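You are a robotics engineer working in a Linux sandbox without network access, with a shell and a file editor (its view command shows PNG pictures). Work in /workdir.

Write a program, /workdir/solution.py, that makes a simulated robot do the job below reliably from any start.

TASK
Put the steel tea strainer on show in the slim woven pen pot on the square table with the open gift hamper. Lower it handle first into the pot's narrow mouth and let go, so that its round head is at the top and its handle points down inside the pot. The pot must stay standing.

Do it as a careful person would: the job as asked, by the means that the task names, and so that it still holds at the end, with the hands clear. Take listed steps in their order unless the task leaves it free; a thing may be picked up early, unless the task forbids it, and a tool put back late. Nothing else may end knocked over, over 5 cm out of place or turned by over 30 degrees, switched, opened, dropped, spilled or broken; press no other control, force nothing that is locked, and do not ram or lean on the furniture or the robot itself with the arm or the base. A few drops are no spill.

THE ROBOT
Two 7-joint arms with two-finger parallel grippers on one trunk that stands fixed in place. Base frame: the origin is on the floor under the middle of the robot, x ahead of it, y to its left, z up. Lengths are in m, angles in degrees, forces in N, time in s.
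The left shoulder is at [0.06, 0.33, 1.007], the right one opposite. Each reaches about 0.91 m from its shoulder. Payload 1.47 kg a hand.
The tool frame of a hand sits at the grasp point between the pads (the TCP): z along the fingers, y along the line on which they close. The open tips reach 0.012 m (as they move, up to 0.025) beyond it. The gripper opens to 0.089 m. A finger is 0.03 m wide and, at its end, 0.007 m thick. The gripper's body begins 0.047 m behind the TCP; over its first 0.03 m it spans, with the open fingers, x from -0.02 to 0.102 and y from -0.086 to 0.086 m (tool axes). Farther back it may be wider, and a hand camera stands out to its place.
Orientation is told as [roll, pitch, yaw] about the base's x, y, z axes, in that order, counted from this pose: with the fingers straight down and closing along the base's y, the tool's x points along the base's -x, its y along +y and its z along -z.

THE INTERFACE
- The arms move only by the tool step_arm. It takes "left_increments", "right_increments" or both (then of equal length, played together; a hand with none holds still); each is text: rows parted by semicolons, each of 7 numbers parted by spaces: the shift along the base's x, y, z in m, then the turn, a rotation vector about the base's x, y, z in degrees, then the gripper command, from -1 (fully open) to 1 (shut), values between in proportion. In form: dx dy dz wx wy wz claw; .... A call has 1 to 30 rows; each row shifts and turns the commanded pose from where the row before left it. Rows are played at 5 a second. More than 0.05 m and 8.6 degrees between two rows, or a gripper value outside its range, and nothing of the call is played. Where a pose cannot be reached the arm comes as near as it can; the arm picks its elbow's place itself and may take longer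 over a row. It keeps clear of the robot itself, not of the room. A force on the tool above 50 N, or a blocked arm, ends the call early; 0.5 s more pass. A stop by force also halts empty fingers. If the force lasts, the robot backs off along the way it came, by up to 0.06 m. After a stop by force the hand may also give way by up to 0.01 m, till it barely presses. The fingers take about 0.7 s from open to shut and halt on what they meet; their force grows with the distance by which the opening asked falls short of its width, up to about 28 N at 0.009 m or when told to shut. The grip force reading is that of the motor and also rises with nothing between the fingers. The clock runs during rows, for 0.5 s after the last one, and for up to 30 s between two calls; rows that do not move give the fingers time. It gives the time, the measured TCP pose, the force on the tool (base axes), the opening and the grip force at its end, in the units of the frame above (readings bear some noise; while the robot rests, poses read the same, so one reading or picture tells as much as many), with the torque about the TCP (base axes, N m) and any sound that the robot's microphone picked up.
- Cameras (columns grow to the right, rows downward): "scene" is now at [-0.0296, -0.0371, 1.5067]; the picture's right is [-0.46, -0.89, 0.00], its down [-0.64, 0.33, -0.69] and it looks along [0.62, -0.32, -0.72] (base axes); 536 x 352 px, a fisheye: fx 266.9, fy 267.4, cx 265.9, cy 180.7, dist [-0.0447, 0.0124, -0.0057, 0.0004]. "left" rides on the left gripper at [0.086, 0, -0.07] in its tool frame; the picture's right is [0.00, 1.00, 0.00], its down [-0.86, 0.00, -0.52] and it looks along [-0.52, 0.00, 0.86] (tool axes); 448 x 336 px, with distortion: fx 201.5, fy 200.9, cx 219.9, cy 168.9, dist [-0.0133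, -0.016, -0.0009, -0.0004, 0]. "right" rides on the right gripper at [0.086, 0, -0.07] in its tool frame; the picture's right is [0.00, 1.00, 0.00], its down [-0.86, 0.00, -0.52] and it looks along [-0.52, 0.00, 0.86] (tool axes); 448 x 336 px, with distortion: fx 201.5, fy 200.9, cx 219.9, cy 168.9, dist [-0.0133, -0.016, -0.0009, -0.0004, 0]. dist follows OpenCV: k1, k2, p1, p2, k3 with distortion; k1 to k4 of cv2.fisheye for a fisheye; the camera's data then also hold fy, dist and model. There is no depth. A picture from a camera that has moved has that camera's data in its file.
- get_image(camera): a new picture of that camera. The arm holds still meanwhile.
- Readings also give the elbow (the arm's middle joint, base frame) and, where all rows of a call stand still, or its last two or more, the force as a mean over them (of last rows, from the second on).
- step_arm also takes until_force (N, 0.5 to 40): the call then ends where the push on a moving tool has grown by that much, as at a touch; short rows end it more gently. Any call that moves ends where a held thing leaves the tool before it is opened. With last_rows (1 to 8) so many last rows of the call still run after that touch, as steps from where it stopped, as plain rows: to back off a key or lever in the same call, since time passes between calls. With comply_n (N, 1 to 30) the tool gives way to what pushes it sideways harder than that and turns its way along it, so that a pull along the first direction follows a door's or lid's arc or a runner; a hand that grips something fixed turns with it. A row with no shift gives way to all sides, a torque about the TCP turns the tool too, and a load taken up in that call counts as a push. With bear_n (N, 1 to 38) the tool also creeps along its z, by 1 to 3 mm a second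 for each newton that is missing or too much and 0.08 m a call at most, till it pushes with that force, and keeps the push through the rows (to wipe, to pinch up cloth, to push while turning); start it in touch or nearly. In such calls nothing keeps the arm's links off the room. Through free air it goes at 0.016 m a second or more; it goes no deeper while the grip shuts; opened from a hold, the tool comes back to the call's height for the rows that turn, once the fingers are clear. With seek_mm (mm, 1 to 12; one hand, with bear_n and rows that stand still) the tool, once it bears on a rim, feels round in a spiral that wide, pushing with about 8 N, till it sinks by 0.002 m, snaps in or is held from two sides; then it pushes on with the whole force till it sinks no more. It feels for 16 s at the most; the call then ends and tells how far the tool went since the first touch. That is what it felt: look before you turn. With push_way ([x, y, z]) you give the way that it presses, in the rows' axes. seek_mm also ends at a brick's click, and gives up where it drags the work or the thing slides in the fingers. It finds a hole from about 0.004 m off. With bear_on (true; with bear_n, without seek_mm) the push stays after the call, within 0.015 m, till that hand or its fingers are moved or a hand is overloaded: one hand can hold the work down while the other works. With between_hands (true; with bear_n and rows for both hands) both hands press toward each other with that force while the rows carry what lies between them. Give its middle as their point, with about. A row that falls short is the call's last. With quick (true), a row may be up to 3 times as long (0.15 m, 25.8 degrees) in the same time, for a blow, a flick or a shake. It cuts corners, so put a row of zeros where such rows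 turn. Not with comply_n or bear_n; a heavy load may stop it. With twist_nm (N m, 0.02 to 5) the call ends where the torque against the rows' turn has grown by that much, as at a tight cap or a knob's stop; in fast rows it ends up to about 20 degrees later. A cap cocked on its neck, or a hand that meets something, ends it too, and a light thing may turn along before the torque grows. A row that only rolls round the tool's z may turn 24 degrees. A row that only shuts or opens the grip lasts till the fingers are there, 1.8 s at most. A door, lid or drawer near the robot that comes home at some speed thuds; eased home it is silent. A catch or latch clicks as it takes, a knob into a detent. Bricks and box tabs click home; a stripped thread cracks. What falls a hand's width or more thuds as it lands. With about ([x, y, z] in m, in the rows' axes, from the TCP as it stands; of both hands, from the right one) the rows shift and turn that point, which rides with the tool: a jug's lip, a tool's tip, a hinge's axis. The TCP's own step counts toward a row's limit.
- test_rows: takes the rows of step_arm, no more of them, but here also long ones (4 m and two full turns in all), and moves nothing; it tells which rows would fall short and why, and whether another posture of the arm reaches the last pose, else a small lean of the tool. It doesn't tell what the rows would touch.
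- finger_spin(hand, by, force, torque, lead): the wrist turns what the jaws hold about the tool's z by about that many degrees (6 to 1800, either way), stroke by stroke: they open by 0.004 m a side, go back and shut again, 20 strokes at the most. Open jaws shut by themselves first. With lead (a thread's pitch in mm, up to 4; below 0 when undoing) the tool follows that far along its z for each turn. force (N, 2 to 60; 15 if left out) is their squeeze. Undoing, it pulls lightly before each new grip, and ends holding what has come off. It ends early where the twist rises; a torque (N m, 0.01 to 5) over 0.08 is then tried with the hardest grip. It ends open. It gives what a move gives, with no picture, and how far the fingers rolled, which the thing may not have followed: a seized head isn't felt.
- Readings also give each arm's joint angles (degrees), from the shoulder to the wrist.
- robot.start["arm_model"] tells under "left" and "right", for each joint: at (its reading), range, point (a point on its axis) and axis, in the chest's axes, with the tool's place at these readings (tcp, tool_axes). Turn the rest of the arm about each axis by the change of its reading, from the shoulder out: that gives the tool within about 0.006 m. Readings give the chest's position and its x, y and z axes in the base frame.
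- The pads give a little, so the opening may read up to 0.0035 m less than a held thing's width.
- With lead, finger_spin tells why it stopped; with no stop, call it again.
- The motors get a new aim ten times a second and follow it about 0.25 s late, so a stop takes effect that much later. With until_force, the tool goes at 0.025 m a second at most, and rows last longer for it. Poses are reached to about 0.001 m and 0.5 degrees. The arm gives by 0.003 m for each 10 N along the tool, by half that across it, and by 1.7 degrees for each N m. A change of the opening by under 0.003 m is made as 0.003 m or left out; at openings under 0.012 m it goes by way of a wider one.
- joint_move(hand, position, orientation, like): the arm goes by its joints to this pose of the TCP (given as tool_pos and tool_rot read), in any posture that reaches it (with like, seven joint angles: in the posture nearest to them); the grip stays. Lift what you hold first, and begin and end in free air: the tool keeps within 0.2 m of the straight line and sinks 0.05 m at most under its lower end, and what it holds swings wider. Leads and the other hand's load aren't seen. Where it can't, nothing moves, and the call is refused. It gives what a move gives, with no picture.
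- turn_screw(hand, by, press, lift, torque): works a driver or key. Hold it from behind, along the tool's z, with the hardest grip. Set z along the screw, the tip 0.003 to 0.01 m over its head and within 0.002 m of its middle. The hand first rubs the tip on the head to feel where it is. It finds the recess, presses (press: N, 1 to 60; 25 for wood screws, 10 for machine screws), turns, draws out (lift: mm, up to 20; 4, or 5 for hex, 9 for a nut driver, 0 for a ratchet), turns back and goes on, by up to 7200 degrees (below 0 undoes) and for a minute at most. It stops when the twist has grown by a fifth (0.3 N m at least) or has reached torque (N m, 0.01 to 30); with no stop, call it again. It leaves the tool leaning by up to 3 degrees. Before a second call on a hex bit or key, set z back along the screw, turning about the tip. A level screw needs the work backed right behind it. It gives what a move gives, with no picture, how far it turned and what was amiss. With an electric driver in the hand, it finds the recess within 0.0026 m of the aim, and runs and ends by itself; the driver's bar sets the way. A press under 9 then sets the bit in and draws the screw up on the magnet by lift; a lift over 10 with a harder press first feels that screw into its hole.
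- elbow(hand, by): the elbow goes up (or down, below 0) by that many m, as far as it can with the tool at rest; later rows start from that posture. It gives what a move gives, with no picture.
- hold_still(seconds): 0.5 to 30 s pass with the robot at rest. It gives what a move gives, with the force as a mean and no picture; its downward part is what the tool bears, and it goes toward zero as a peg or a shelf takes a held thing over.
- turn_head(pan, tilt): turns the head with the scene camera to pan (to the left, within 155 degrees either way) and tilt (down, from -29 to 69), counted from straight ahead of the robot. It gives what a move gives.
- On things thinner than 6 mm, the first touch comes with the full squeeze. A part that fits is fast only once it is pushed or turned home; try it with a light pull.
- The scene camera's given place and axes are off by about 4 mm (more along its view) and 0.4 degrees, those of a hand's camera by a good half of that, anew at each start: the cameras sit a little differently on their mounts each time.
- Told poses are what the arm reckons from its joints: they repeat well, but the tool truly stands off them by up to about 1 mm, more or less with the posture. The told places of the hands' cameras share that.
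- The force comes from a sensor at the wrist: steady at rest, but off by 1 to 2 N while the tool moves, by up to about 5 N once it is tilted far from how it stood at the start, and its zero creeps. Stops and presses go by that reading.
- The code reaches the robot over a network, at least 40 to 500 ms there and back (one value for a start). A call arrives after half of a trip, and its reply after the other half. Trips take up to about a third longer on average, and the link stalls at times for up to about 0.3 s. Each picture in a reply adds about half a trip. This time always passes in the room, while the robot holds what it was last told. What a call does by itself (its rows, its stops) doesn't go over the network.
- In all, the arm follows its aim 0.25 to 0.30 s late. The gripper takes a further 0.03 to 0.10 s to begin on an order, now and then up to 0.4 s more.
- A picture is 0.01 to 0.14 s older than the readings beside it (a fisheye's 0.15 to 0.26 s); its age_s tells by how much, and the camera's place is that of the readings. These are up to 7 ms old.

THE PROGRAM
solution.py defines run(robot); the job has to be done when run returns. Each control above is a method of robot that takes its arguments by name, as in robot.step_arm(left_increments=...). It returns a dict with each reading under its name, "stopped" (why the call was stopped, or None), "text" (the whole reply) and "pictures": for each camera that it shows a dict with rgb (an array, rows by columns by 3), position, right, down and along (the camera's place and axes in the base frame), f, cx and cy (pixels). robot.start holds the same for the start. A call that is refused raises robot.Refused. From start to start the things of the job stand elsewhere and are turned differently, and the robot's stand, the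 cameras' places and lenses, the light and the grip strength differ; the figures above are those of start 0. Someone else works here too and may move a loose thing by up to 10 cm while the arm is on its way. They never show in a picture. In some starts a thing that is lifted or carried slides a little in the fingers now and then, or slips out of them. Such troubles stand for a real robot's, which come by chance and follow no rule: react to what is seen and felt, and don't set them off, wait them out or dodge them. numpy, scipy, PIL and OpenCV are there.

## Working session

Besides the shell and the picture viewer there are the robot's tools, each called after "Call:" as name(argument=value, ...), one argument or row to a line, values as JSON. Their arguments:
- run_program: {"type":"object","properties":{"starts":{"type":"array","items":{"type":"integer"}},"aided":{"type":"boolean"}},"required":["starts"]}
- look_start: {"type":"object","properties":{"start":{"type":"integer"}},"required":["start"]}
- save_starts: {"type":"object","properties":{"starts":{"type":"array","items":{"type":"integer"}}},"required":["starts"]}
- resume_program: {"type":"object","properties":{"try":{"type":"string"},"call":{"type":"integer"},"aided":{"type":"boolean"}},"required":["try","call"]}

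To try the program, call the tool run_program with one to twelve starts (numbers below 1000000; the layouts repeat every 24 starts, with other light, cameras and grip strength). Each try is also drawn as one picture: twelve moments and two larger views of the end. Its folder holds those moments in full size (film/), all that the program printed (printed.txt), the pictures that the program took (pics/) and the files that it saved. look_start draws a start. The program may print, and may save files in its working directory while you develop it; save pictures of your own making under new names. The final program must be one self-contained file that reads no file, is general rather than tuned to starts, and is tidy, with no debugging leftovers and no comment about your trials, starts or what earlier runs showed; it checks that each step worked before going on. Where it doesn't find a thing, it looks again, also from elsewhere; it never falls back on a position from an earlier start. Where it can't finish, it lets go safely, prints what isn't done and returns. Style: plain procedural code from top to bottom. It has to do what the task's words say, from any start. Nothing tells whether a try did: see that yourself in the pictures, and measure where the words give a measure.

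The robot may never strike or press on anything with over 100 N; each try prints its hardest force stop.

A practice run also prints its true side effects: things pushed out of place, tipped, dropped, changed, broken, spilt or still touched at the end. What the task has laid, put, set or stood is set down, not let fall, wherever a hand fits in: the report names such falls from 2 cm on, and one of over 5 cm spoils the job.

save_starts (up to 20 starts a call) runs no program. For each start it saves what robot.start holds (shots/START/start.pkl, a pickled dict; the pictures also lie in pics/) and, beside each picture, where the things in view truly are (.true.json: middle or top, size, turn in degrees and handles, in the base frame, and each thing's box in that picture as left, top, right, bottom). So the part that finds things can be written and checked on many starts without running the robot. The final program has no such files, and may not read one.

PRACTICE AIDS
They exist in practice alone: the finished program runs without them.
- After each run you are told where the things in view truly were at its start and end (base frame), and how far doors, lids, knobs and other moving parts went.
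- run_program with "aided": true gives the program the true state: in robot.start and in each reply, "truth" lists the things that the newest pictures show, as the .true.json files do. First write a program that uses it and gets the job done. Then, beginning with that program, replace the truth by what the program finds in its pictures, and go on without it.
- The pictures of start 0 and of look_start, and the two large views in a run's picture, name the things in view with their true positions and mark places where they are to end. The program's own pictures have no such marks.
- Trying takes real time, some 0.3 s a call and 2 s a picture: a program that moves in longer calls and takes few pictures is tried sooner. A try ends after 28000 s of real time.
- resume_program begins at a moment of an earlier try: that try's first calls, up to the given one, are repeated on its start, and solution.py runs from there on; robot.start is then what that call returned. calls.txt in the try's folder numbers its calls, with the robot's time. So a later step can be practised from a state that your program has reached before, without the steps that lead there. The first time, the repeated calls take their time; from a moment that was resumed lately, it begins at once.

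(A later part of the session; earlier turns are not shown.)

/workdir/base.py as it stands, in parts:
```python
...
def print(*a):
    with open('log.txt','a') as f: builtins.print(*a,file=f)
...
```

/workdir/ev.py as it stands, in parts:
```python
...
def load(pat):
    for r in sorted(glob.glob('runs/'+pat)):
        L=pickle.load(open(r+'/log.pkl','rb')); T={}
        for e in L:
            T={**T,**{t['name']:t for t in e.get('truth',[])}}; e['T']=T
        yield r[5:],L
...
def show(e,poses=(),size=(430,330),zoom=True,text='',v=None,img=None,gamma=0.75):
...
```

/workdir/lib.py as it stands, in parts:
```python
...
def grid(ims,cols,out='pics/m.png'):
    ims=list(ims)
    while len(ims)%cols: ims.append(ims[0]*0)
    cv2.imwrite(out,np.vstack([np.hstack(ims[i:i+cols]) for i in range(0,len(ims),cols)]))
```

```bash
cd /workdir && for s in 1 8 11; do echo "== $s"; grep -v '^  [lr] ' runs/011_start$s/log.txt; done
```

```text
== 1
posture left 33.0 [-80.  18.  92. 129. -38.  15.  19.]
posture right 38.0 [-78.  25.  92. 127. -52.  20.  29.]
POT survey 0.47 [ 0.661 -0.14   0.756] err [ 0.  6. 11.]
FIT survey 0.70 [0.616 0.052 0.669] [ 0.69  0.68 -0.24] 0.62 0.64 err ring [-1  2  8] tip [-1  0  8]
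posture left 25.0 [-78.  25.  92. 127. -52.  20.  29.]
posture right 26.0 [-83.  11.  95. 130. -18.  11.   5.]
FIT stop 0 [0.615 0.053 0.665] [ 0.7   0.68 -0.24] 0.64 0.87 err ring [1 3 4] tip [1 1 4]
FIT   all [0.616 0.053 0.663] [ 0.7   0.67 -0.24] 0.61 0.86 err ring [1 2 2] tip [ 1 -1  2]
FIT stop 1 [0.614 0.055 0.663] [ 0.72  0.65 -0.24] 0.63 0.62 err ring [1 5 2] tip [ 1 -3  2]
FIT   all [0.615 0.052 0.662] [ 0.7   0.67 -0.24] 0.57 0.69 err ring [1 2 1] tip [ 1 -2  1]
FIT stop 2 [0.619 0.052 0.664] [ 0.7   0.67 -0.24] 0.16 0.39 err ring [ 2 28  5] tip [ 2 23  4]
SETBACK the strainer is not where it was
posture left 38.0 [-78.  25.  92. 127. -52.  20.  29.]
posture right 33.0 [-80.  18.  92. 129. -38.  15.  19.]
POT survey 0.44 [ 0.661 -0.14   0.756] err [ 0.  6. 11.]
FIT survey 0.72 [0.638 0.04  0.649] [ 0.64  0.73 -0.24] 0.37 0.44 err ring [ 9  7 -9] tip [ 9 14 -9]
posture left 31.0 [-79.  23.  92. 127. -49.  18.  27.]
posture right 26.0 [-83.  11.  95. 130. -18.  11.   5.]
FIT stop 0 [0.638 0.041 0.649] [ 0.68  0.7  -0.24] 0.70 0.37 err ring [ 10   7 -10] tip [ 10   6 -10]
FIT   all [0.638 0.041 0.649] [ 0.68  0.7  -0.24] -0.01 0.37 err ring [ 10   7 -10] tip [ 10   6 -10]
FIT stop 1 [0.636 0.041 0.647] [ 0.67  0.7  -0.24] 0.68 0.35 err ring [ 10   9 -12] tip [ 10   9 -12]
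FIT   all [0.635 0.039 0.648] [ 0.73  0.64 -0.24] 0.03 0.24 err ring [  8   9 -11] tip [  7  -2 -12]
FIT stop 2 [0.639 0.039 0.649] [ 0.74  0.62 -0.24] 0.62 0.32 err ring [ 10   7 -10] tip [  9  -8 -11]
FIT   all [0.638 0.033 0.661] [ 0.71  0.67 -0.24] 0.58 0.46 err ring [2 4 1] tip [ 2 -3  0]
ground 0.0006
HOLD before [ 0.0619 -0.0042  0.0179] 0.12 0.0296
SETBACK the left hand fell short (out of reach)
FIT offer [0.642 0.035 0.849] [-0.06  0.07 -1.  ] 0.75 err ring [ 1  1 -1] tip [1 8 1]
FIT offer [0.642 0.034 0.849] [-0.09  0.09 -0.99] 0.73 0.73 err ring [ 1  2 -2] tip [ 1 12  5]
FIT offer [0.641 0.033 0.85 ] [-0.09  0.1  -0.99] 0.72 0.72 0.51 err ring [ 0  2 -3] tip [ 0 13  4]
POT close 0.63 [ 0.659 -0.142  0.747] err [-2.  4.  2.]
  weave 0.84
FIT hold [ 0.662 -0.141  0.935] [ 0.02 -0.06 -1.  ] 0.34 0.95 0.87 err ring [0 1 0] tip [0 2 2]
  weave 0.79
FIT hold [ 0.659 -0.141  0.911] [ 0.01 -0.   -1.  ] 0.34 0.80 0.91 err ring [0 0 1] tip [0 4 2]
  weave 0.78
FIT hold [ 0.66  -0.142  0.894] [-0.01 -0.   -1.  ] 0.35 0.65 0.85 err ring [3 1 2] tip [3 1 3]
  weave 0.81
FIT hold [ 0.655 -0.142  0.856] [ 0.09 -0.05 -0.99] 0.38 0.35 0.57 err ring [ 5  2 -2] tip [ 4 -9  4]
FIT down [ 0.659 -0.141  0.767] [-0. -0. -1.]  err ring [4 2 2] tip [4 1 2] foot [0.629, 0.82]
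FIT end [ 0.66  -0.149  0.768] [ 0.04  0.03 -1.  ] 0.75 0.68 err ring [-2  2 -3] tip [-3 -8  6]
== 8
posture left 33.0 [-80.  18.  92. 129. -38.  15.  19.]
posture right 38.0 [-78.  25.  92. 127. -52.  20.  29.]
POT survey 0.70 [ 0.85  -0.215  0.748] err [1. 4. 3.]
FIT survey 0.65 [ 0.775 -0.052  0.664] [ 0.7   0.67 -0.24] 0.59 0.51 err ring [5 1 5] tip [ 5 -2  5]
posture left 23.0 [-83.  11.  95. 130. -18.  11.   5.]
posture right 33.0 [-80.  18.  92. 129. -38.  15.  19.]
FIT stop 0 [ 0.772 -0.054  0.659] [ 0.69  0.68 -0.24] 0.58 0.76 err ring [ 3  1 -1] tip [ 3  0 -1]
FIT   all [ 0.773 -0.054  0.657] [ 0.7   0.68 -0.24] 0.62 0.78 err ring [ 4  1 -3] tip [ 4 -2 -3]
FIT stop 1 [ 0.773 -0.054  0.655] [ 0.73  0.64 -0.24] 0.63 0.68 err ring [ 5  1 -5] tip [ 5 -9 -5]
FIT   all [ 0.772 -0.054  0.658] [ 0.7   0.67 -0.24] 0.58 0.54 err ring [ 3  2 -2] tip [ 3 -2 -2]
FIT stop 2 [ 0.771 -0.055  0.658] [ 0.72  0.65 -0.24] 0.57 0.77 err ring [ 2  2 -3] tip [ 2 -6 -3]
FIT   all [ 0.772 -0.054  0.659] [ 0.7   0.67 -0.24] 0.55 0.55 err ring [ 3  2 -1] tip [ 3 -2 -1]
ground 0.0025
HOLD before [ 0.0637 -0.0058  0.0172] 0.15 0.0295
SETBACK the left hand fell short (out of reach)
FIT offer [ 0.782 -0.057  0.866] [-0.09  0.09 -0.99] 0.70 err ring [1 1 1] tip [0 9 3]
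FIT offer [ 0.781 -0.058  0.866] [-0.09  0.09 -0.99] 0.69 0.61 err ring [0 1 0] tip [ 0 10  2]
FIT offer [ 0.78  -0.058  0.868] [-0.08  0.08 -0.99] 0.69 0.59 0.54 err ring [-2  2 -1] tip [-2  7  0]
POT close 0.64 [ 0.851 -0.217  0.745] err [2. 2. 0.]
  weave 0.95
FIT hold [ 0.854 -0.217  0.931] [ 0.04 -0.05 -1.  ] 0.29 0.70 0.35 err ring [ 1 -1  2] tip [ 1 -1  5]
  weave 0.97
FIT hold [ 0.853 -0.216  0.908] [-0.02 -0.   -1.  ] 0.26 0.84 0.39 err ring [2 0 2] tip [2 0 5]
  weave 0.97
FIT hold [ 0.849 -0.217  0.891] [ 0.01 -0.01 -1.  ] 0.27 0.82 0.49 err ring [7 0 2] tip [7 0 5]
  weave 0.96
FIT hold [ 0.848 -0.218  0.854] [ 0.03 -0.   -1.  ] 0.40 0.47 0.38 err ring [ 7 -1 -2] tip [ 7 -1  6]
FIT down [ 0.85  -0.216  0.767] [-0.  0. -1.]  err ring [7 1 1] tip [ 7 -1  6] foot [0.633, 0.824]
FIT end [ 0.848 -0.219  0.764] [ 0.07  0.   -1.  ] 0.63 0.78 err ring [2 3 1] tip [  1 -10   6]
== 11
posture left 33.0 [-80.  18.  92. 129. -38.  15.  19.]
posture right 38.0 [-78.  25.  92. 127. -52.  20.  29.]
POT survey 0.65 [ 0.862 -0.164  0.748] err [-6.  3.  3.]
FIT survey 0.77 [ 0.788 -0.005  0.659] [ 0.69  0.68 -0.24] 0.55 0.50 err ring [-2  1 -2] tip [-2  0 -2]
posture left 23.0 [-83.  11.  95. 130. -18.  11.   5.]
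posture right 33.0 [-80.  18.  92. 129. -38.  15.  19.]
FIT stop 0 [ 0.791 -0.007  0.661] [ 0.7   0.68 -0.24] 0.48 0.70 err ring [-1 -2  0] tip [-1 -4  0]
FIT   all [ 0.789 -0.008  0.662] [ 0.7   0.67 -0.24] 0.59 0.71 err ring [-3 -1  0] tip [-3 -4  0]
FIT stop 1 [ 0.786 -0.004  0.662] [ 0.74  0.63 -0.24] 0.46 0.71 err ring [-2  3  0] tip [-3 -8  0]
FIT   all [ 0.789 -0.006  0.663] [ 0.7   0.67 -0.24] 0.50 0.58 err ring [-2  0  1] tip [-2 -4  1]
FIT stop 2 [ 0.788 -0.004  0.663] [ 0.73  0.64 -0.24] 0.45 0.76 err ring [-2  2  1] tip [-2 -6  1]
FIT   all [ 0.789 -0.006  0.662] [ 0.71  0.66 -0.24] 0.51 0.60 err ring [-2  0  1] tip [-2 -4  1]
ground -0.0007
HOLD before [ 0.0584 -0.0055  0.015 ] 0.14 0.0297
HOLD lifted [ 0.0583 -0.0009  0.016 ] 0.29 0.0033
FIT offer [ 0.794 -0.007  0.851] [-0.08  0.08 -0.99] 0.72 err ring [5 1 3] tip [5 5 1]
FIT offer [ 0.792 -0.008  0.851] [-0.11  0.12 -0.99] 0.68 0.70 err ring [5 0 1] tip [ 4 13  3]
FIT offer [ 0.791 -0.008  0.851] [-0.09  0.09 -0.99] 0.62 0.71 0.52 err ring [5 3 0] tip [5 7 4]
POT close 0.79 [ 0.863 -0.166  0.751] err [-5.  1.  6.]
  weave 0.96
FIT hold [ 0.862 -0.165  0.937] [ 0.02 -0.13 -0.99] 0.48 0.70 0.30 err ring [8 1 0] tip [  7 -10  -3]
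  weave 0.97
FIT hold [ 0.862 -0.166  0.912] [ 0.01  0.02 -1.  ] 0.48 0.53 0.33 err ring [10  2 -2] tip [ 9 -9  0]
  weave 0.97
FIT hold [ 0.864 -0.166  0.902] [ 0.01  0.02 -1.  ] 0.45 0.64 0.21 err ring [10  1 -1] tip [10 -7  0]
SETBACK the handle is not to be seen below the right hand
POT close 0.72 [ 0.863 -0.166  0.751] err [-5.  1.  6.]
  weave 0.97
FIT hold [ 0.861 -0.168  0.938] [-0.   -0.07 -1.  ] 0.39 0.87 0.38 err ring [5 0 0] tip [ 5 -5 -6]
  weave 0.97
FIT hold [ 0.863 -0.166  0.917] [ 0.01  0.03 -1.  ] 0.39 0.83 0.10 err ring [ 4 -1  0] tip [ 4 -3 -2]
SETBACK the handle is not to be seen below the right hand
POT close 0.70 [ 0.863 -0.166  0.751] err [-5.  1.  6.]
  weave 0.94
FIT hold [ 0.856 -0.165  0.932] [ 0.06 -0.04 -1.  ] 0.43 0.71 0.23 err ring [10  2 -1] tip [10 -6 -1]
SETBACK the handle is not to be seen below the right hand
POT close 0.64 [ 0.863 -0.166  0.751] err [-5.  1.  6.]
  weave 0.98
FIT hold [ 0.858 -0.166  0.934] [ 0.01  0.02 -1.  ] 0.17 0.34 0.33 err ring [10  2  2] tip [10  2 -6]
  weave 0.95
FIT hold [ 0.856 -0.166  0.914] [ 0.04 -0.05 -1.  ] 0.34 0.38 0.32 err ring [10  1 -5] tip [10 -2 -8]
  weave 0.96
FIT hold [ 0.867 -0.166  0.895] [ 0.03 -0.03 -1.  ] 0.42 0.69 0.29 err ring [17  0 -1] tip [ 17 -11   1]
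  weave 0.96
FIT hold [ 0.862 -0.167  0.862] [ 0.   -0.01 -1.  ] 0.26 0.71 0.65 err ring [16 -1 -1] tip [ 15 -10   1]
FIT down [ 0.863 -0.167  0.773] [ 0.  0. -1.]  err ring [18 -1 -2] tip [17 -9  1] foot [0.647, 0.841]
FIT end [ 0.88  -0.166  0.767] [-0.16  0.03 -0.99] 0.64 0.54 err ring [-5  2 -7] tip [-8 -1 18]
```

```bash
cd /workdir && grep -n -B12 -A8 'HOLD before' runs/011_start10/log.txt | cut -c1-220; echo; grep -n -B6 -A12 'HOLD before' runs/011_start21/log.txt | cut -c1-220;  echo; grep -n -B6 -A8 'HOLD before' runs/011_start1/log.txt | cut -c1-220; echo;  grep -n -B6 -A8 'HOLD before' runs/011_start8/log.txt | cut -c1-220
```

```text
47-  l 89.5 [0.6202, 0.1084, 0.7121] [-7, 55, 16, 119, -38, -36, 82] 0.0888 [0.3, 0.2, -0.1] 
48-FIT stop 1 [0.627 0.019 0.659] [ 0.71  0.66 -0.24] 0.62 0.67 err ring [ 2  3 -2] tip [ 1 -9 -2]
49-FIT   all [0.627 0.018 0.66 ] [ 0.7   0.67 -0.24] 0.55 0.58 err ring [ 1  3 -1] tip [ 1 -6  0]
50-  l 91.7 [0.6195, 0.1077, 0.7117] [-7, 55, 16, 119, -38, -36, 82] 0.0296 [0.5, 0.1, -0.1] 
51-  l 93.1 [0.6421, 0.0872, 0.67] [-5, 64, 17, 108, -38, -33, 80] 0.0296 [0.4, 0.2, 0.1] 
52-FIT stop 2 [0.627 0.018 0.659] [ 0.71  0.66 -0.24] 0.61 0.62 err ring [ 1  3 -2] tip [ 1 -9 -1]
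53-FIT   all [0.627 0.019 0.661] [ 0.7   0.67 -0.24] 0.54 0.57 err ring [1 3 0] tip [ 1 -6  0]
54-  l 94.9 [0.6419, 0.0874, 0.6709] [-6, 65, 17, 108, -38, -34, 80] 0.0296 [0.3, 0.0, -0.2] 
55-  l 96.8 [0.6423, 0.0869, 0.6596] [-5, 66, 17, 107, -37, -34, 80] 0.0296 [0.7, 0.1, 0.5] stopped in row 6 (left hand): the force on the tool changed by as much as was asked; the c
56-ground 0.0009
57-  l 97.9 [0.6407, 0.0875, 0.6615] [-5, 66, 17, 108, -38, -34, 80] 0.0296 [0.5, 0.2, -0.1] 
58-  l 100.9 [0.6635, 0.0658, 0.6614] [-4, 69, 19, 101, -36, -30, 80] 0.0296 [0.4, 0.1, -0.2] 
59:HOLD before [ 0.0618 -0.0057  0.0172] 0.12 0.0296
60-  l 102.4 [0.6636, 0.0658, 0.6615] [-4, 69, 19, 101, -36, -30, 80] 0.0032 [0.5, 0.3, -0.1] 
61-  l 103.8 [0.6629, 0.0657, 0.7211] [-6, 59, 22, 108, -36, -27, 82] 0.0027 [0.6, -0.1, -0.5] 
62-HOLD lifted [0.0612 0.0016 0.0287] -0.28 0.0027
63-  l 107.9 [0.6218, 0.0265, 0.8081] [-27, 71, 54, 124, -16, -45, 127] 0.0027 [0.8, -0.2, -0.5] 
64-  r 110.3 [0.5655, -0.0477, 0.8878] [-23, 48, 45, 139, -24, -57, -28] 0.0888 [-0.3, 0.0, 0.0] 
65-FIT offer [0.632 0.015 0.853] [-0.01  0.01 -1.  ] 0.31 err ring [31 49  0] tip [-17 -56   0]
66-  r 112.0 [0.5932, -0.0248, 0.8898] [-20, 34, 47, 133, -11, -29, -23] 0.0888 [-0.3, 0.1, -0.1] 
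67-FIT offer [0.633 0.015 0.853] [ 0.  0. -1.] 0.30 0.13 err ring [32 48  1] tip [-19 -59   1]

52-FIT   all [0.596 0.258 0.658] [ 0.71  0.66 -0.24] 0.56 0.40 err ring [ 5 -2 -2] tip [  4 -13  -1]
53-  l 91.9 [0.6119, 0.3255, 0.6686] [-43, 54, 36, 113, 90, 18, -69] 0.0296 [-0.1, -0.1, 0.2] 
54-  l 93.5 [0.6122, 0.3261, 0.659] [-42, 56, 35, 112, 91, 18, -70] 0.0296 [0.0, 0.1, 0.8] stopped in row 5 (left hand): the force on the tool changed by as much as was asked; the c
55-ground 0.0033
56-  l 94.4 [0.6114, 0.3255, 0.6612] [-42, 55, 36, 113, 91, 18, -70] 0.0296 [0.0, 0.0, 0.3] 
57-  l 97.2 [0.6328, 0.3039, 0.6611] [-39, 57, 36, 109, 92, 16, -68] 0.0296 [0.0, 0.1, 0.0] 
58:HOLD before [ 0.0641 -0.0058  0.0151] 0.17 0.0296
59-  l 98.7 [0.6329, 0.3039, 0.6615] [-39, 57, 36, 109, 92, 16, -68] 0.0033 [0.6, -0.1, 1.4] 
60-  l 100.0 [0.6329, 0.3041, 0.7213] [-40, 47, 38, 115, 88, 18, -59] 0.003 [-0.1, 0.1, -0.4] 
61-HOLD lifted [0.0665 0.0026 0.0251] 0.01 0.003
62-  l 104.1 [0.5892, 0.2596, 0.8141] [-57, 37, 51, 132, 110, 36, 10] 0.003 [-0.1, 0.1, -0.4] 
63-  r 108.3 [0.5317, 0.1841, 0.8943] [31, 48, 24, 113, 8, -56, -22] 0.0888 [-0.8, 2.3, -1.1] 
64-FIT offer [0.594 0.249 0.885] [ 0.03 -0.02 -1.  ] 0.19 err ring [94 92 -2] tip [-74 -44  -3]
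65-SETBACK the strainer is not to be seen in the left hand
66-  r 109.5 [0.5318, 0.1838, 0.8945] [31, 48, 24, 113, 8, -56, -22] 0.0888 [-1.1, 2.4, -1.0] 
67-  r 115.1 [0.4842, 0.1361, 0.9136] [28, 39, 26, 130, 8, -62, -19] 0.0888 [-0.7, 2.4, -1.5] 
68-  r 119.1 [0.4838, 0.1365, 0.9597] [27, 30, 28, 132, 11, -56, -18] 0.0888 [-0.6, 2.1, -1.4] 
69-  l 125.7 [0.5894, 0.259, 0.9588] [-74, 3, 68, 137, 105, 48, 42] 0.003 [0.1, 0.0, -0.1] 
70-  l 127.7 [0.59, 0.2597, 0.8144] [-58, 38, 52, 131, 110, 35, 10] 0.003 [0.0, 0.1, 0.2] 

58-FIT   all [0.638 0.033 0.661] [ 0.71  0.67 -0.24] 0.58 0.46 err ring [2 4 1] tip [ 2 -3  0]
59-  l 104.5 [0.6528, 0.1009, 0.6702] [-10, 66, 20, 106, -42, -30, 80] 0.0296 [0.0, 0.1, -0.5] 
60-  l 106.4 [0.6536, 0.1016, 0.6592] [-10, 68, 20, 105, -42, -31, 79] 0.0296 [-0.1, 0.0, 0.3] stopped in row 6 (left hand): the force on the tool changed by as much as was asked; the c
61-ground 0.0006
62-  l 107.5 [0.6531, 0.1007, 0.661] [-10, 68, 20, 105, -42, -31, 79] 0.0296 [-0.5, 0.2, -0.4] 
63-  l 110.4 [0.6739, 0.0798, 0.6608] [-9, 70, 22, 99, -41, -27, 80] 0.0296 [-0.7, 0.0, -0.6] 
64:HOLD before [ 0.0619 -0.0042  0.0179] 0.12 0.0296
65-  l 111.9 [0.675, 0.0789, 0.6645] [-9, 70, 23, 99, -42, -27, 80] 0.0032 [0.1, -0.6, 3.2] 
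66-  l 113.4 [0.6736, 0.0796, 0.7208] [-12, 61, 25, 106, -41, -24, 81] 0.0027 [-0.1, 0.1, -1.1] 
67-SETBACK the left hand fell short (out of reach)
68-  r 114.5 [0.6203, -0.2, 1.0002] [-83, 12, 95, 131, -20, 11, 6] 0.0887 [-0.3, 0.3, -0.2] 
69-  r 115.6 [0.6203, -0.2, 1.0002] [-83, 12, 95, 131, -20, 11, 6] 0.0887 [-0.2, 0.3, -0.3] 
70-  l 126.0 [0.6739, 0.0799, 0.9592] [-42, 42, 64, 114, -43, 5, 86] 0.0027 [-0.2, 0.3, -0.6] 
71-  l 130.1 [0.6278, 0.0486, 0.7937] [-32, 76, 56, 124, -17, -42, 121] 0.0027 [-0.2, 0.1, -0.7] 
72-  r 132.8 [0.5711, -0.0263, 0.8729] [-16, 50, 41, 135, -22, -59, -28] 0.0887 [-0.2, 0.1, -0.2] 

26-FIT   all [ 0.772 -0.054  0.659] [ 0.7   0.67 -0.24] 0.55 0.55 err ring [ 3  2 -1] tip [ 3 -2 -1]
27-  l 49.5 [0.7865, 0.015, 0.6686] [-2, 87, 40, 64, -16, -2, 48] 0.0295 [-0.2, -0.2, -0.3] 
28-  l 51.5 [0.7868, 0.0142, 0.6592] [-2, 89, 40, 62, -16, -2, 47] 0.0295 [0.1, -0.5, 0.6] stopped in row 6 (left hand): the force on the tool changed by as much as was asked; the c
29-ground 0.0025
30-  l 52.7 [0.7872, 0.0152, 0.6608] [-2, 88, 40, 62, -16, -2, 47] 0.0295 [-0.2, 0.0, -0.5] 
31-  l 56.0 [0.8076, -0.0065, 0.6613] [5, 94, 42, 46, -14, 5, 46] 0.0295 [-0.3, 0.0, -0.4] 
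32:HOLD before [ 0.0637 -0.0058  0.0172] 0.15 0.0295
33-  l 57.6 [0.8089, -0.0066, 0.6647] [5, 94, 42, 46, -14, 6, 46] 0.0032 [-0.1, -0.5, 3.8] 
34-  l 59.2 [0.808, -0.0063, 0.7205] [2, 83, 38, 58, -13, 4, 51] 0.0028 [0.1, 0.0, -0.9] 
35-SETBACK the left hand fell short (out of reach)
36-  r 60.4 [0.6198, -0.1998, 1.0002] [-80, 18, 92, 129, -38, 15, 20] 0.0888 [2.4, -1.3, -1.1] 
37-  r 61.6 [0.6198, -0.1998, 1.0002] [-80, 18, 92, 129, -38, 15, 20] 0.0888 [2.3, -1.3, -1.2] 
38-  l 72.2 [0.808, -0.0069, 0.9592] [-2, 55, 38, 69, -10, 18, 62] 0.0028 [-0.1, 0.0, -0.9] 
39-  l 76.4 [0.7669, -0.0411, 0.8083] [-13, 90, 73, 82, 14, -22, 86] 0.0028 [-0.4, -0.1, -0.8] 
40-  r 79.0 [0.7112, -0.1162, 0.888] [-26, 57, 35, 106, -55, -39, 0] 0.0888 [3.0, -3.2, -1.5] 
```

```bash
cd /workdir && grep -H 'HOLD\|ground' runs/01[01]*/log.txt; cat lib.py | head -60
```

```text
runs/011_start1/log.txt:ground 0.0006
runs/011_start1/log.txt:HOLD before [ 0.0619 -0.0042  0.0179] 0.12 0.0296
runs/011_start10/log.txt:ground 0.0009
runs/011_start10/log.txt:HOLD before [ 0.0618 -0.0057  0.0172] 0.12 0.0296
runs/011_start10/log.txt:HOLD lifted [0.0612 0.0016 0.0287] -0.28 0.0027
runs/011_start11/log.txt:ground -0.0007
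runs/011_start11/log.txt:HOLD before [ 0.0584 -0.0055  0.015 ] 0.14 0.0297
runs/011_start11/log.txt:HOLD lifted [ 0.0583 -0.0009  0.016 ] 0.29 0.0033
runs/011_start14/log.txt:ground -0.0016
runs/011_start14/log.txt:HOLD before [ 0.0606 -0.006   0.0159] 0.15 0.0296
runs/011_start14/log.txt:HOLD lifted [ 0.0621 -0.0001  0.0174] 0.34 0.0032
runs/011_start19/log.txt:ground 0.0010
runs/011_start19/log.txt:HOLD before [ 0.0625 -0.0054  0.0174] 0.13 0.0304
runs/011_start19/log.txt:HOLD lifted [ 0.0633 -0.0008  0.0191] 0.33 0.0028
runs/011_start21/log.txt:ground 0.0033
runs/011_start21/log.txt:HOLD before [ 0.0641 -0.0058  0.0151] 0.17 0.0296
runs/011_start21/log.txt:HOLD lifted [0.0665 0.0026 0.0251] 0.01 0.003
runs/011_start22/log.txt:ground 0.0045
runs/011_start22/log.txt:HOLD before [ 0.0574 -0.0041  0.0153] 0.15 0.0296
runs/011_start22/log.txt:HOLD lifted [0.058  0.0005 0.0168] 0.36 0.0031
runs/011_start8/log.txt:ground 0.0025
runs/011_start8/log.txt:HOLD before [ 0.0637 -0.0058  0.0172] 0.15 0.0295
import numpy as np, cv2, json, pickle, glob
from scipy.spatial.transform import Rotation as Rot
def load(f):
    f=f.replace('.png','')
    p=json.load(open(f+'.json'))
    for k in ['position','right','down','along','dist']: p[k]=np.array(p[k])
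    p['rgb']=cv2.imread(f+'.png')[:,:,::-1].copy()
    return p
def project(p,X):
    d=(np.asarray(X)-p['position'])@np.array([p['right'],p['down'],p['along']]).T
    z=np.maximum(d[...,2],1e-3); x=d[...,0]/z; y=d[...,1]/z; k=p['dist']; r2=x*x+y*y
    if p['model']=='fisheye':
        r=np.sqrt(r2)+1e-9; t=np.arctan(r); t2=t*t
        s=t*(1+t2*(k[0]+t2*(k[1]+t2*(k[2]+t2*k[3]))))/r; u,v=x*s,y*s
    else:
        q=np.minimum(r2,2.5); s=1+q*(k[0]+q*(k[1]+q*k[4]))
        u=x*s+2*k[2]*x*y+k[3]*(r2+2*x*x); v=y*s+k[2]*(r2+2*y*y)+2*k[3]*x*y
    return np.stack([u*p['f']+p['cx'],v*p['fy']+p['cy']],-1)
def ray(p,uv):
    K=np.array([[p['f'],0,p['cx']],[0,p['fy'],p['cy']],[0,0,1]]); uv=np.array(uv,float).reshape(-1,1,2)
    n=(cv2.fisheye.undistortPoints(uv,K,p['dist']) if p['model']=='fisheye' else cv2.undistortPoints(uv,K,p['dist'])).reshape(-1,2)
    d=n[:,:1]*p['right']+n[:,1:]*p['down']+p['along']
    return d/np.linalg.norm(d,axis=1,keepdims=True)
def tri(obs):
    A=np.zeros((3,3));b=np.zeros(3)
    for p,uv in obs:
        d=ray(p,uv)[0]; M=np.eye(3)-np.outer(d,d); A+=M; b+=M@p['position']
    X=np.linalg.solve(A,b)
    return X,[np.round(project(p,X)-uv,1) for p,uv in obs]
def crop(p,pts,s=4,m=12,size=None,gamma=0.8,dots=True,col=(0,255,0)):
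    uv=project(p,pts); lo=uv.min(0)-m; hi=uv.max(0)+m
    if size is not None: s=min(size[0]/(hi-lo)[0],size[1]/(hi-lo)[1]); sz=size
    else: sz=tuple(((hi-lo)*s).astype(int))
    M=np.array([[s,0,-lo[0]*s],[0,s,-lo[1]*s]])
    im=cv2.warpAffine(np.ascontiguousarray(p['rgb'][:,:,::-1]),M,sz,flags=cv2.INTER_CUBIC)
    im=(255*(im/255.)**gamma).astype(np.uint8)
    if dots:
        for q in (uv-lo)*s: cv2.circle(im,(int(round(q[0])),int(round(q[1]))),1,col,-1)
    return im
def grid(ims,cols,out='pics/m.png'):
    ims=list(ims)
    while len(ims)%cols: ims.append(ims[0]*0)
    cv2.imwrite(out,np.vstack([np.hstack(ims[i:i+cols]) for i in range(0,len(ims),cols)]))
```

```bash
cd /workdir && cat aided1.py; ls runs/003_start0 runs/004_start0; head -c 1500 runs/003_start0/printed.txt; echo; head -c 1500 runs/004_start0/printed.txt
```

```text
LOG=[]
def shot(robot,cam,tag):
    x=robot.get_image(camera=cam); T={t['name']:t for t in x['truth']}
    r=S.get('r',robot.start)
    LOG.append(dict(tag=tag,cam=cam,pic=x['pictures'][cam],truth=x['truth'],left=pose(r,'left'),right=pose(r,'right'),lo=r['left_opening'],ro=r['right_opening']))
    pickle.dump(LOG,open('log.pkl','wb'))
    S.setdefault('T',{}).update(T); return T
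def slack(h,p,R):
    Sh=np.array([.06,.33 if h=='left' else -.33,1.007]); d=p-0.2468*R[:,2]-Sh; a=d@R[:,2]; b=np.linalg.norm(d-a*R[:,2])
    return 0.6488-np.hypot(a,b-0.0765)
def inhand(hand,tag,guess):
    t=S['r'].get('truth'); t=[x for x in t if x['name']=='tea strainer']
    if not t: print('  no truth',tag); return
    H,F=true_pose(t[0],guess); p,R=pose(S['r'],hand)
    print('  INHAND',tag,hand,np.round(R.T@(H-p),4),'h',np.round(R.T@F[:,0],2),'n',np.round(R.T@F[:,2],2),'world',np.round(H,3))
    return H,F
UP=np.array([0,0,1.])
def run(robot):
    r=robot.start
    S['T']={t['name']:t for t in r['truth']}
    jmove(robot,'left',[0.62,0.2,0.98],frame(dirv(-20,60),UP),[-20,30,30,110,-40,30,40])
    jmove(robot,'right',[0.62,-0.2,0.98],frame(dirv(20,60),UP),[-20,30,30,100,-40,30,40])
    shot(robot,'left','ready');shot(robot,'right','ready')
    lean=50
    def grasp():
        H,F=true_pose(S['T']['tea strainer']); h=F[:,0]; yaw=np.degrees(np.arctan2(h[1],h[0]))
        R=frame(dirv(yaw-90,90-lean),dirv(yaw,0)); return H,F,H+0.06*h-0.015*R[:,2]+0.002*R[:,1]*np.sign(R[2,1]),R
    H,F,p,R=grasp()
    Rv=frame(dirv(-25,45),UP)
    move(robot,'left',H+0.03*F[:,0]+[-0.04,0.02,0.12],Rv,pic=False); shot(robot,'left','hover')
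    for d,w in ((0.08,0.089),(0.03,0.03),(0.0,0.03)):
        for k in range(3):
            H,F,p,R=grasp(); print('slack',slack('left',p,R))
            move(robot,'left',p-d*R[:,2],R,g=claw(w),pic=False,**({'until_force':3} if d==0 else {})); shot(robot,'left','pre%.2f'%d)
            if np.linalg.norm(grasp()[2]-p)<0.004: break
            print('MOVED',np.round(grasp()[2]-p,3))
    grip(robot,'left',1); Fg=frame(R[:,1]*np.sign(R[2,1]),R[:,0])
    inhand('left','gripped',Fg)
    p,R=pose(S['r'],'left')
    move(robot,'left',p+[0,0,0.06],R,g=1,pic=False); shot(robot,'left','lifted'); H,F=inhand('left','lifted',Fg)
    p,R=pose(S['r'],'left'); rel=R.T@(H-p),R.T@F
    X=H.copy(); X[2]=0.85
    Fh=frame(dirv(45,0),-UP); RR=frame(dirv(45,33),UP)
    while slack('right',X,RR)<0.03: X-=0.01*dirv(45,0)
    RL=Fh@rel[1].T; pL=X-RL@rel[0]
    move(robot,'left',p+[0,0,0.07],R,g=1,pic=False); inhand('left','up',F)
    move(robot,'left',pL,RL,g=1,pic=False); shot(robot,'left','present'); H,F=inhand('left','present',Fh)
    move(robot,'right',X-0.17*dirv(45,0)+[0,0,0.03],frame(dirv(45,10),UP),pic=False); shot(robot,'right','see'); H,F=inhand('left','see',F)
    for d in (0.07,0):
        h,s,n=F.T; z=h*np.cos(np.radians(57))+n*np.sin(np.radians(57)); RR=frame(z,-h)
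        move(robot,'right',H-(d+0.004)*z,RR,pic=False); shot(robot,'right','take%.2f'%d); H,F=inhand('left','take',F)
    grip(robot,'right',1); inhand('right','both',F)
    grip(robot,'left',claw(0.04)); inhand('right','released',F)
    move(robot,'left',pL-0.08*RL[:,2],RL,g=claw(0.04),pic=False); shot(robot,'left','backed'); shot(robot,'right','held'); H,F=inhand('right','held',F)
    p,R=pose(S['r'],'right'); rel=R.T@(H-p),R.T@F
    P=np.array(S['T']['woven pen pot']['centre']); P[2]=0.745
    az=np.degrees(np.arctan2(P[1]+.33,P[0]-.06)); Fp=frame(dirv(az,0),-UP)
    move(robot,'right',p+[0,0,0.07],R,g=1,pic=False)
    for d in (0.17,0.145,0.09,0.03):
        for k in range(3):
            P=np.array(S['T']['woven pen pot']['centre']); P[2]=0.745
            R=Fp@rel[1].T; p=P+[0,0,d]-R@rel[0]
            move(robot,'right',p,R,g=1,pic=False)
            if d==0.17 and k==0:
                Ro=frame(dirv(-50,5),UP); po=P-0.25*dirv(-50,0)+[0,0,0.13]
                move(robot,'left',pose(S['r'],'left')[0]+[0,0,0.1],pose(S['r'],'left')[1],pic=False)
                move(robot,'left',po+[0,0,0.05],frame(dirv(-50,5),dirv(40,0)),pic=False)
                move(robot,'left',po,Ro,pic=False)
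            shot(robot,'left','obs%.3f'%d); shot(robot,'right','over%.3f'%d); H,F=inhand('right','over',Fp)
            p,R=pose(S['r'],'right'); rel=R.T@(H-p),R.T@F
            if np.linalg.norm(S['T']['woven pen pot']['centre'][:2]-P[:2])<0.003: break
            print('POT MOVED',np.round(S['T']['woven pen pot']['centre'][:2]-P[:2],3))
    grip(robot,'right',claw(0.085)); shot(robot,'right','open')
    move(robot,'right',p-0.1*R[:,2]+[0,0,0.02],R,g=claw(0.085),pic=False); shot(robot,'right','end'); shot(robot,'left','end')
    builtins.print(S['T']['tea strainer']['tilt'],S['T']['tea strainer']['foot_top_z'])
    print(S['T']['tea strainer'],S['T']['woven pen pot'])
runs/003_start0:
calls.txt
film
film.png
pics
printed.txt
solution.py

runs/004_start0:
calls.txt
film
film.png
pics
printed.txt
solution.py
[{'name': 'tea strainer', 'centre': [0.675, 0.173, 0.65], 'size': [0.184, 0.065, 0.047], 'yaw': -135.0, 'tilt': 0, 'foot_top_z': [0.626, 0.673], 'handles': [[0.704, 0.202, 0.64]]}, {'name': 'woven pen pot', 'centre': [0.701, -0.048, 0.683], 'size': [0.074, 0.072, 0.125], 'yaw': 106.0, 'tilt': 0, 'foot_top_z': [0.62, 0.745]}, {'name': 'agarbatti stick', 'centre': [0.616, 0.05, 0.712], 'size': [0.003, 0.003, 0.15], 'yaw': -135.0, 'tilt': 8, 'foot_top_z': [0.637, 0.786]}, {'name': 'incense box', 'centre': [0.774, -0.103, 0.737], 'size': [0.055, 0.026, 0.235], 'yaw': -143.0, 'tilt': 0, 'foot_top_z': [0.62, 0.855]}, {'name': 'incense holder', 'centre': [0.61, 0.044, 0.641], 'size': [0.09, 0.09, 0.03], 'yaw': -135.0, 'tilt': 0, 'foot_top_z': [0.626, 0.656]}]
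time_s: 2.4
left_tool_pos: [0.6553, 0.1931, 0.8491]
left_tool_rot: [-0.1, 0.1, 0.1]
left_force: [-0.1, -0.3, -0.1]
left_torque: [0.02, -0.02, -0.01]
left_opening: 0.0888
left_gripper_force: 0.1
left_joint angles: [149.1, -54.5, -115.9, 86.6, -50.5, 71.4, -139.4]
left_elbow: [0.3, 0.4188, 1.159]
right_tool_pos: [0.4463, -0.122, 0.9896]
right_tool_rot: [0.0, 0.0, 0.0]
right_force: [0.2, 0.0, -0.1]
right_torque: [0.0, 0.02, 0.0]
right_opening: 0.0888
right_gripper_force: 0.1
right_joint angles: [38.6, -6.8, -9.8, 120.5, -1.3, 66.2, -150.7]
right_elbow: [0.0791, -0.3269, 1.304]
left joints allow a turn about the tool's z of: [40.0, -330.0]
chest position: [0.0001, 0.0001, 1.0069]
chest axes: [[1.0, -0.0001, 0.0], [0.0001, 1.0, 0.0]
[{'name': 'tea strainer', 'centre': [0.675, 0.173, 0.65], 'size': [0.184, 0.065, 0.047], 'yaw': -135.0, 'tilt': 0, 'foot_top_z': [0.626, 0.673], 'handles': [[0.704, 0.202, 0.64]]}, {'name': 'woven pen pot', 'centre': [0.701, -0.048, 0.683], 'size': [0.074, 0.072, 0.125], 'yaw': 106.0, 'tilt': 0, 'foot_top_z': [0.62, 0.745]}, {'name': 'agarbatti stick', 'centre': [0.616, 0.05, 0.712], 'size': [0.003, 0.003, 0.15], 'yaw': -135.0, 'tilt': 8, 'foot_top_z': [0.637, 0.786]}, {'name': 'incense box', 'centre': [0.774, -0.103, 0.737], 'size': [0.055, 0.026, 0.235], 'yaw': -143.0, 'tilt': 0, 'foot_top_z': [0.62, 0.855]}, {'name': 'incense holder', 'centre': [0.61, 0.044, 0.641], 'size': [0.09, 0.09, 0.03], 'yaw': -135.0, 'tilt': 0, 'foot_top_z': [0.626, 0.656]}]
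[0.6553, 0.1931, 0.8491] [-0.1, 0.1, 0.1] [149.1, -54.5, -115.9, 86.6, -50.5, 71.4, -139.4] None
[0.6953, 0.1934, 0.7698] [0.2, 0.1, 44.9] [159.8, -62.2, -128.7, 75.5, -49.5, 65.5, -99.0] None
[0.6953, 0.193, 0.7104] [0.0, -0.1, 44.7] [161.0, -68.1, -131.0, 74.8, -53.5, 60.7, -97.6] None
[0.6941, 0.1934, 0.8004] [0.0, -0.2, 45.2] [158.9, -59.4, -127.0, 76.0, -48.1, 67.7, -98.9] None
[0.6759, 0.194, 0.8007] [-0.1, 0.0, -42.5] [147.1, -88.5, -85.5, 79.6, -89.3, 94.7, -175.7] None
[0.6756, 0.193, 0.7918] [-0.2, 0.0, -42.2] [147.1, -90.8, -84.3, 79.9, -91.6, 95.5, -175.3] None
[0.6235, 0.2423, 0.7198] [0.5, -29.9, -45.4] [112.2, -94.0, -104.1, 115.2, -102.6, 49.2, -175.2] None
[0.6263, 0.2435, 0.6499] [-0.2, -44.9, -45.1] [112.4, -
```

View /workdir/start0/pics/000_scene.png

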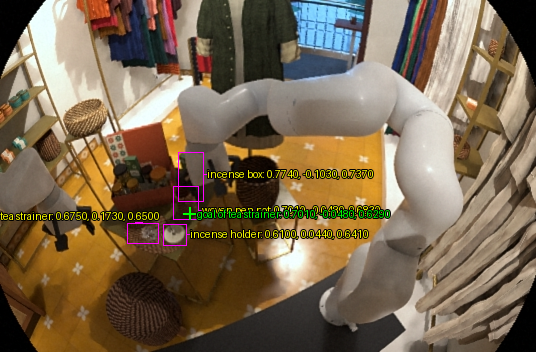

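```bash
cd /workdir && sed -n '/^def run/,$p' runs/004_start0/solution.py; tail -c 2500 runs/004_start0/printed.txt; echo ------; sed -n '/^def run/,$p' runs/005_start1/solution.py;  tail -c 3500 runs/005_start1/printed.txt
```

```text
def run(robot):
    r=robot.start
    T={t['name']:t for t in r['truth']}
    print(r['truth'])
    c=np.array(T['tea strainer']['centre'])
    def E(*a): return Rot.from_euler('xyz',a,degrees=True).as_matrix()@R0
    r=move(robot,r,'left',c+[-0.02,0.02,0.2],E(0,0,0))
    r=move(robot,r,'left',c+[0.02,0.02,0.12],E(0,0,45))
    r=move(robot,r,'left',c+[0.02,0.02,0.06],E(0,0,45))
    r=move(robot,r,'left',c+[0.02,0.02,0.15],E(0,0,45))
    r=move(robot,r,'left',c+[0.0,0.02,0.15],E(0,0,-45))
    r=move(robot,r,'left',c+[0.0,0.02,0.07],E(0,0,-45))
    r=move(robot,r,'left',c+[-0.05,0.07,0.07],E(0,-30,-45))
    r=move(robot,r,'left',c+[-0.05,0.07,0.0],E(0,-45,-45))
    x=robot.get_image(camera='left'); print(x['text'], x.keys())
[{'name': 'tea strainer', 'centre': [0.675, 0.173, 0.65], 'size': [0.184, 0.065, 0.047], 'yaw': -135.0, 'tilt': 0, 'foot_top_z': [0.626, 0.673], 'handles': [[0.704, 0.202, 0.64]]}, {'name': 'woven pen pot', 'centre': [0.701, -0.048, 0.683], 'size': [0.074, 0.072, 0.125], 'yaw': 106.0, 'tilt': 0, 'foot_top_z': [0.62, 0.745]}, {'name': 'agarbatti stick', 'centre': [0.616, 0.05, 0.712], 'size': [0.003, 0.003, 0.15], 'yaw': -135.0, 'tilt': 8, 'foot_top_z': [0.637, 0.786]}, {'name': 'incense box', 'centre': [0.774, -0.103, 0.737], 'size': [0.055, 0.026, 0.235], 'yaw': -143.0, 'tilt': 0, 'foot_top_z': [0.62, 0.855]}, {'name': 'incense holder', 'centre': [0.61, 0.044, 0.641], 'size': [0.09, 0.09, 0.03], 'yaw': -135.0, 'tilt': 0, 'foot_top_z': [0.626, 0.656]}]
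[0.6553, 0.1931, 0.8491] [-0.1, 0.1, 0.1] [149.1, -54.5, -115.9, 86.6, -50.5, 71.4, -139.4] None
[0.6953, 0.1934, 0.7698] [0.2, 0.1, 44.9] [159.8, -62.2, -128.7, 75.5, -49.5, 65.5, -99.0] None
[0.6953, 0.193, 0.7104] [0.0, -0.1, 44.7] [161.0, -68.1, -131.0, 74.8, -53.5, 60.7, -97.6] None
[0.6941, 0.1934, 0.8004] [0.0, -0.2, 45.2] [158.9, -59.4, -127.0, 76.0, -48.1, 67.7, -98.9] None
[0.6759, 0.194, 0.8007] [-0.1, 0.0, -42.5] [147.1, -88.5, -85.5, 79.6, -89.3, 94.7, -175.7] None
[0.6756, 0.193, 0.7918] [-0.2, 0.0, -42.2] [147.1, -90.8, -84.3, 79.9, -91.6, 95.5, -175.3] None
[0.6235, 0.2423, 0.7198] [0.5, -29.9, -45.4] [112.2, -94.0, -104.1, 115.2, -102.6, 49.2, -175.2] None
[0.6263, 0.2435, 0.6499] [-0.2, -44.9, -45.1] [112.4, -98.2, -119.9, 108.0, -111.7, 20.0, -175.9] None
taken dict_keys(['stopped', 'text', 'taken', 'truth', 'pictures'])
------
def run(robot):
    r=robot.start
    T={t['name']:t for t in r['truth']}
    c=np.array(T['tea strainer']['centre']); P=np.array(T['woven pen pot']['centre']); P[2]=0.745
    move(robot,'right',P+[0,0,0.2],E(0,0,0))
    move(robot,'right',P+[0,0,0.14],E(0,0,0))
    move(robot,'right',P+[0.0,0,0.14],E(0,20,20))
    move(robot,'right',P+[-0.02,-0.0,0.06],E(0,0,20))
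    move(robot,'right',P+[-0.1,-0.05,0.08],E(0,-20,20))
    move(robot,'right',P+[-0.15,-0.06,0.04],E(0,-50,20))
    move(robot,'right',P+[-0.17,-0.09,0.0],E(0,-55,40))
    move(robot,'right',P+[-0.17,-0.09,0.15],E(0,0,0))
    q=np.array([0.5,-0.1,0.95])
    move(robot,'right',q,E(0,0,0),pic=False)
    move(robot,'left',q+[0.0,0.22,0.08],E(0,-59,-90))
    move(robot,'right',q,E(0,0,0),g=1,pic=False);robot.get_image(camera='left')
    move(robot,'right',q,E(0,0,90),g=1,pic=False);robot.get_image(camera='left')
    move(robot,'right',q,E(0,0,90),g=-1,pic=False);robot.get_image(camera='left')
    print(robot.test_rows(right_increments='0.4 0 0 0 0 0 -1; 0 0 0 0 0 90 -1;0 0 0 0 0 90 -1;0 0 0 0 0 90 -1;0 0 0 0 0 90 -1'))
    print(robot.test_rows(right_increments='0.1 0 0 0 0 0 -1'))
    print(S['r']['text'])
': [0.09, 0.09, 0.03], 'yaw': -135.0, 'tilt': 0, 'foot_top_z': [0.626, 0.656]}, {'name': 'incense box', 'centre': [0.747, -0.194, 0.737], 'size': [0.055, 0.026, 0.235], 'yaw': -143.0, 'tilt': 0, 'foot_top_z': [0.62, 0.855]}, {'name': 'snack jar', 'centre': [0.809, -0.066, 0.726], 'size': [0.078, 0.078, 0.085], 'yaw': -146.0, 'tilt': 0, 'foot_top_z': [0.684, 0.769]}, {'name': 'oval woven mat', 'centre': [0.638, 0.047, 0.623], 'size': [0.308, 0.176, 0.006], 'yaw': -135.0, 'tilt': 0, 'foot_top_z': [0.62, 0.626]}, {'name': 'snack jar', 'centre': [0.826, 0.06, 0.718], 'size': [0.056, 0.056, 0.068], 'yaw': -162.0, 'tilt': 0, 'foot_top_z': [0.684, 0.752]}, {'name': 'spice jar', 'centre': [0.865, -0.02, 0.725], 'size': [0.056, 0.056, 0.082], 'yaw': -154.0, 'tilt': 0, 'foot_top_z': [0.684, 0.766]}], 'pictures': {}}
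{'stopped': None, 'text': 'right hand would fall short: row 1 (row 1: joint 7 at its end (1 is at the shoulder); short by 0.1 m and 0.0 degrees; another posture of the arm reaches the last pose)', 'right hand would fall short': 'row 1 (row 1: joint 7 at its end (1 is at the shoulder); short by 0.1 m and 0.0 degrees; another posture of the arm reaches the last pose)', 'truth': [{'name': 'tea strainer', 'centre': [0.648, 0.082, 0.65], 'size': [0.184, 0.065, 0.047], 'yaw': -135.0, 'tilt': 0, 'foot_top_z': [0.626, 0.673], 'handles': [[0.676, 0.111, 0.64]]}, {'name': 'woven pen pot', 'centre': [0.691, -0.152, 0.683], 'size': [0.074, 0.072, 0.125], 'yaw': 170.0, 'tilt': 0, 'foot_top_z': [0.62, 0.745]}, {'name': 'agarbatti stick', 'centre': [0.588, -0.041, 0.712], 'size': [0.003, 0.003, 0.15], 'yaw': -135.0, 'tilt': 8, 'foot_top_z': [0.637, 0.786]}, {'name': 'incense holder', 'centre': [0.582, -0.047, 0.641], 'size': [0.09, 0.09, 0.03], 'yaw': -135.0, 'tilt': 0, 'foot_top_z': [0.626, 0.656]}, {'name': 'incense box', 'centre': [0.747, -0.194, 0.737], 'size': [0.055, 0.026, 0.235], 'yaw': -143.0, 'tilt': 0, 'foot_top_z': [0.62, 0.855]}, {'name': 'snack jar', 'centre': [0.809, -0.066, 0.726], 'size': [0.078, 0.078, 0.085], 'yaw': -146.0, 'tilt': 0, 'foot_top_z': [0.684, 0.769]}, {'name': 'oval woven mat', 'centre': [0.638, 0.047, 0.623], 'size': [0.308, 0.176, 0.006], 'yaw': -135.0, 'tilt': 0, 'foot_top_z': [0.62, 0.626]}, {'name': 'snack jar', 'centre': [0.826, 0.06, 0.718], 'size': [0.056, 0.056, 0.068], 'yaw': -162.0, 'tilt': 0, 'foot_top_z': [0.684, 0.752]}, {'name': 'spice jar', 'centre': [0.865, -0.02, 0.725], 'size': [0.056, 0.056, 0.082], 'yaw': -154.0, 'tilt': 0, 'foot_top_z': [0.684, 0.766]}], 'pictures': {}}
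time_s: 28.1
left_tool_pos: [0.4833, 0.1277, 1.0326]
left_tool_rot: [-12.8, -44.5, -58.9]
left_force: [-0.1, 0.2, -0.4]
left_torque: [-0.04, -0.02, 0.01]
left_opening: 0.0887
left_gripper_force: 0.0
left_joint angles: [123.6, -115.5, -52.6, 129.9, -80.0, 88.7, -175.5]
left_elbow: [0.2489, 0.539, 0.9101]
right_tool_pos: [0.4997, -0.1002, 0.95]
right_tool_rot: [0.3, -0.1, 71.7]
right_force: [0.0, -0.1, 0.3]
right_torque: [0.03, -0.02, -0.01]
right_opening: 0.0876
right_gripper_force: 0.0
right_joint angles: [153.1, -98.3, -54.9, 105.5, -88.7, 125.8, -175.3]
right_elbow: [0.3419, -0.425, 0.995]
right hand out of reach, approached as far as the arm can: row 1 (row 1: joint 7 at its end (1 is at the shoulder); short by 0.0 m and 6.0 degrees)
right joints allow a turn about the tool's z of: [350.0, 0.0]
chest position: [-0.0, -0.0001, 1.0069]
chest axes: [[1.0, 0.0, 0.0], [0.0, 1.0, 0.0], [0.0, 0.0, 1.0]]
head pan, tilt: [-12.9, 43.8]
```

```bash
cd /workdir && cat > t.py <<'E'
from ev import *
ims=[]
for n,L in load('011_start10'):
    for i,e in enumerate(L): print(i,e['tag'],e['cam'],e['t'])
    for i in (22,23,24,25,26,27):
        ims.append(show(L[i],[],size=(448,336)))
grid(ims,3)
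E
python t.py | sed -n 15,30p
```

```text
14 pot survey 0.61 left 68.5
15 pot survey 0.61 right 70.3
16 stop 0 left 87.4
17 stop 0 right 87.4
18 stop 1 left 89.5
19 stop 1 right 89.5
20 stop 2 left 93.1
21 stop 2 right 93.1
22 offer right 110.3
23 offer right 112.0
24 offer right 132.9
25 offer right 134.8
26 offer right 155.7
27 offer right 157.6
28 offer right 178.5
29 offer right 180.5
```

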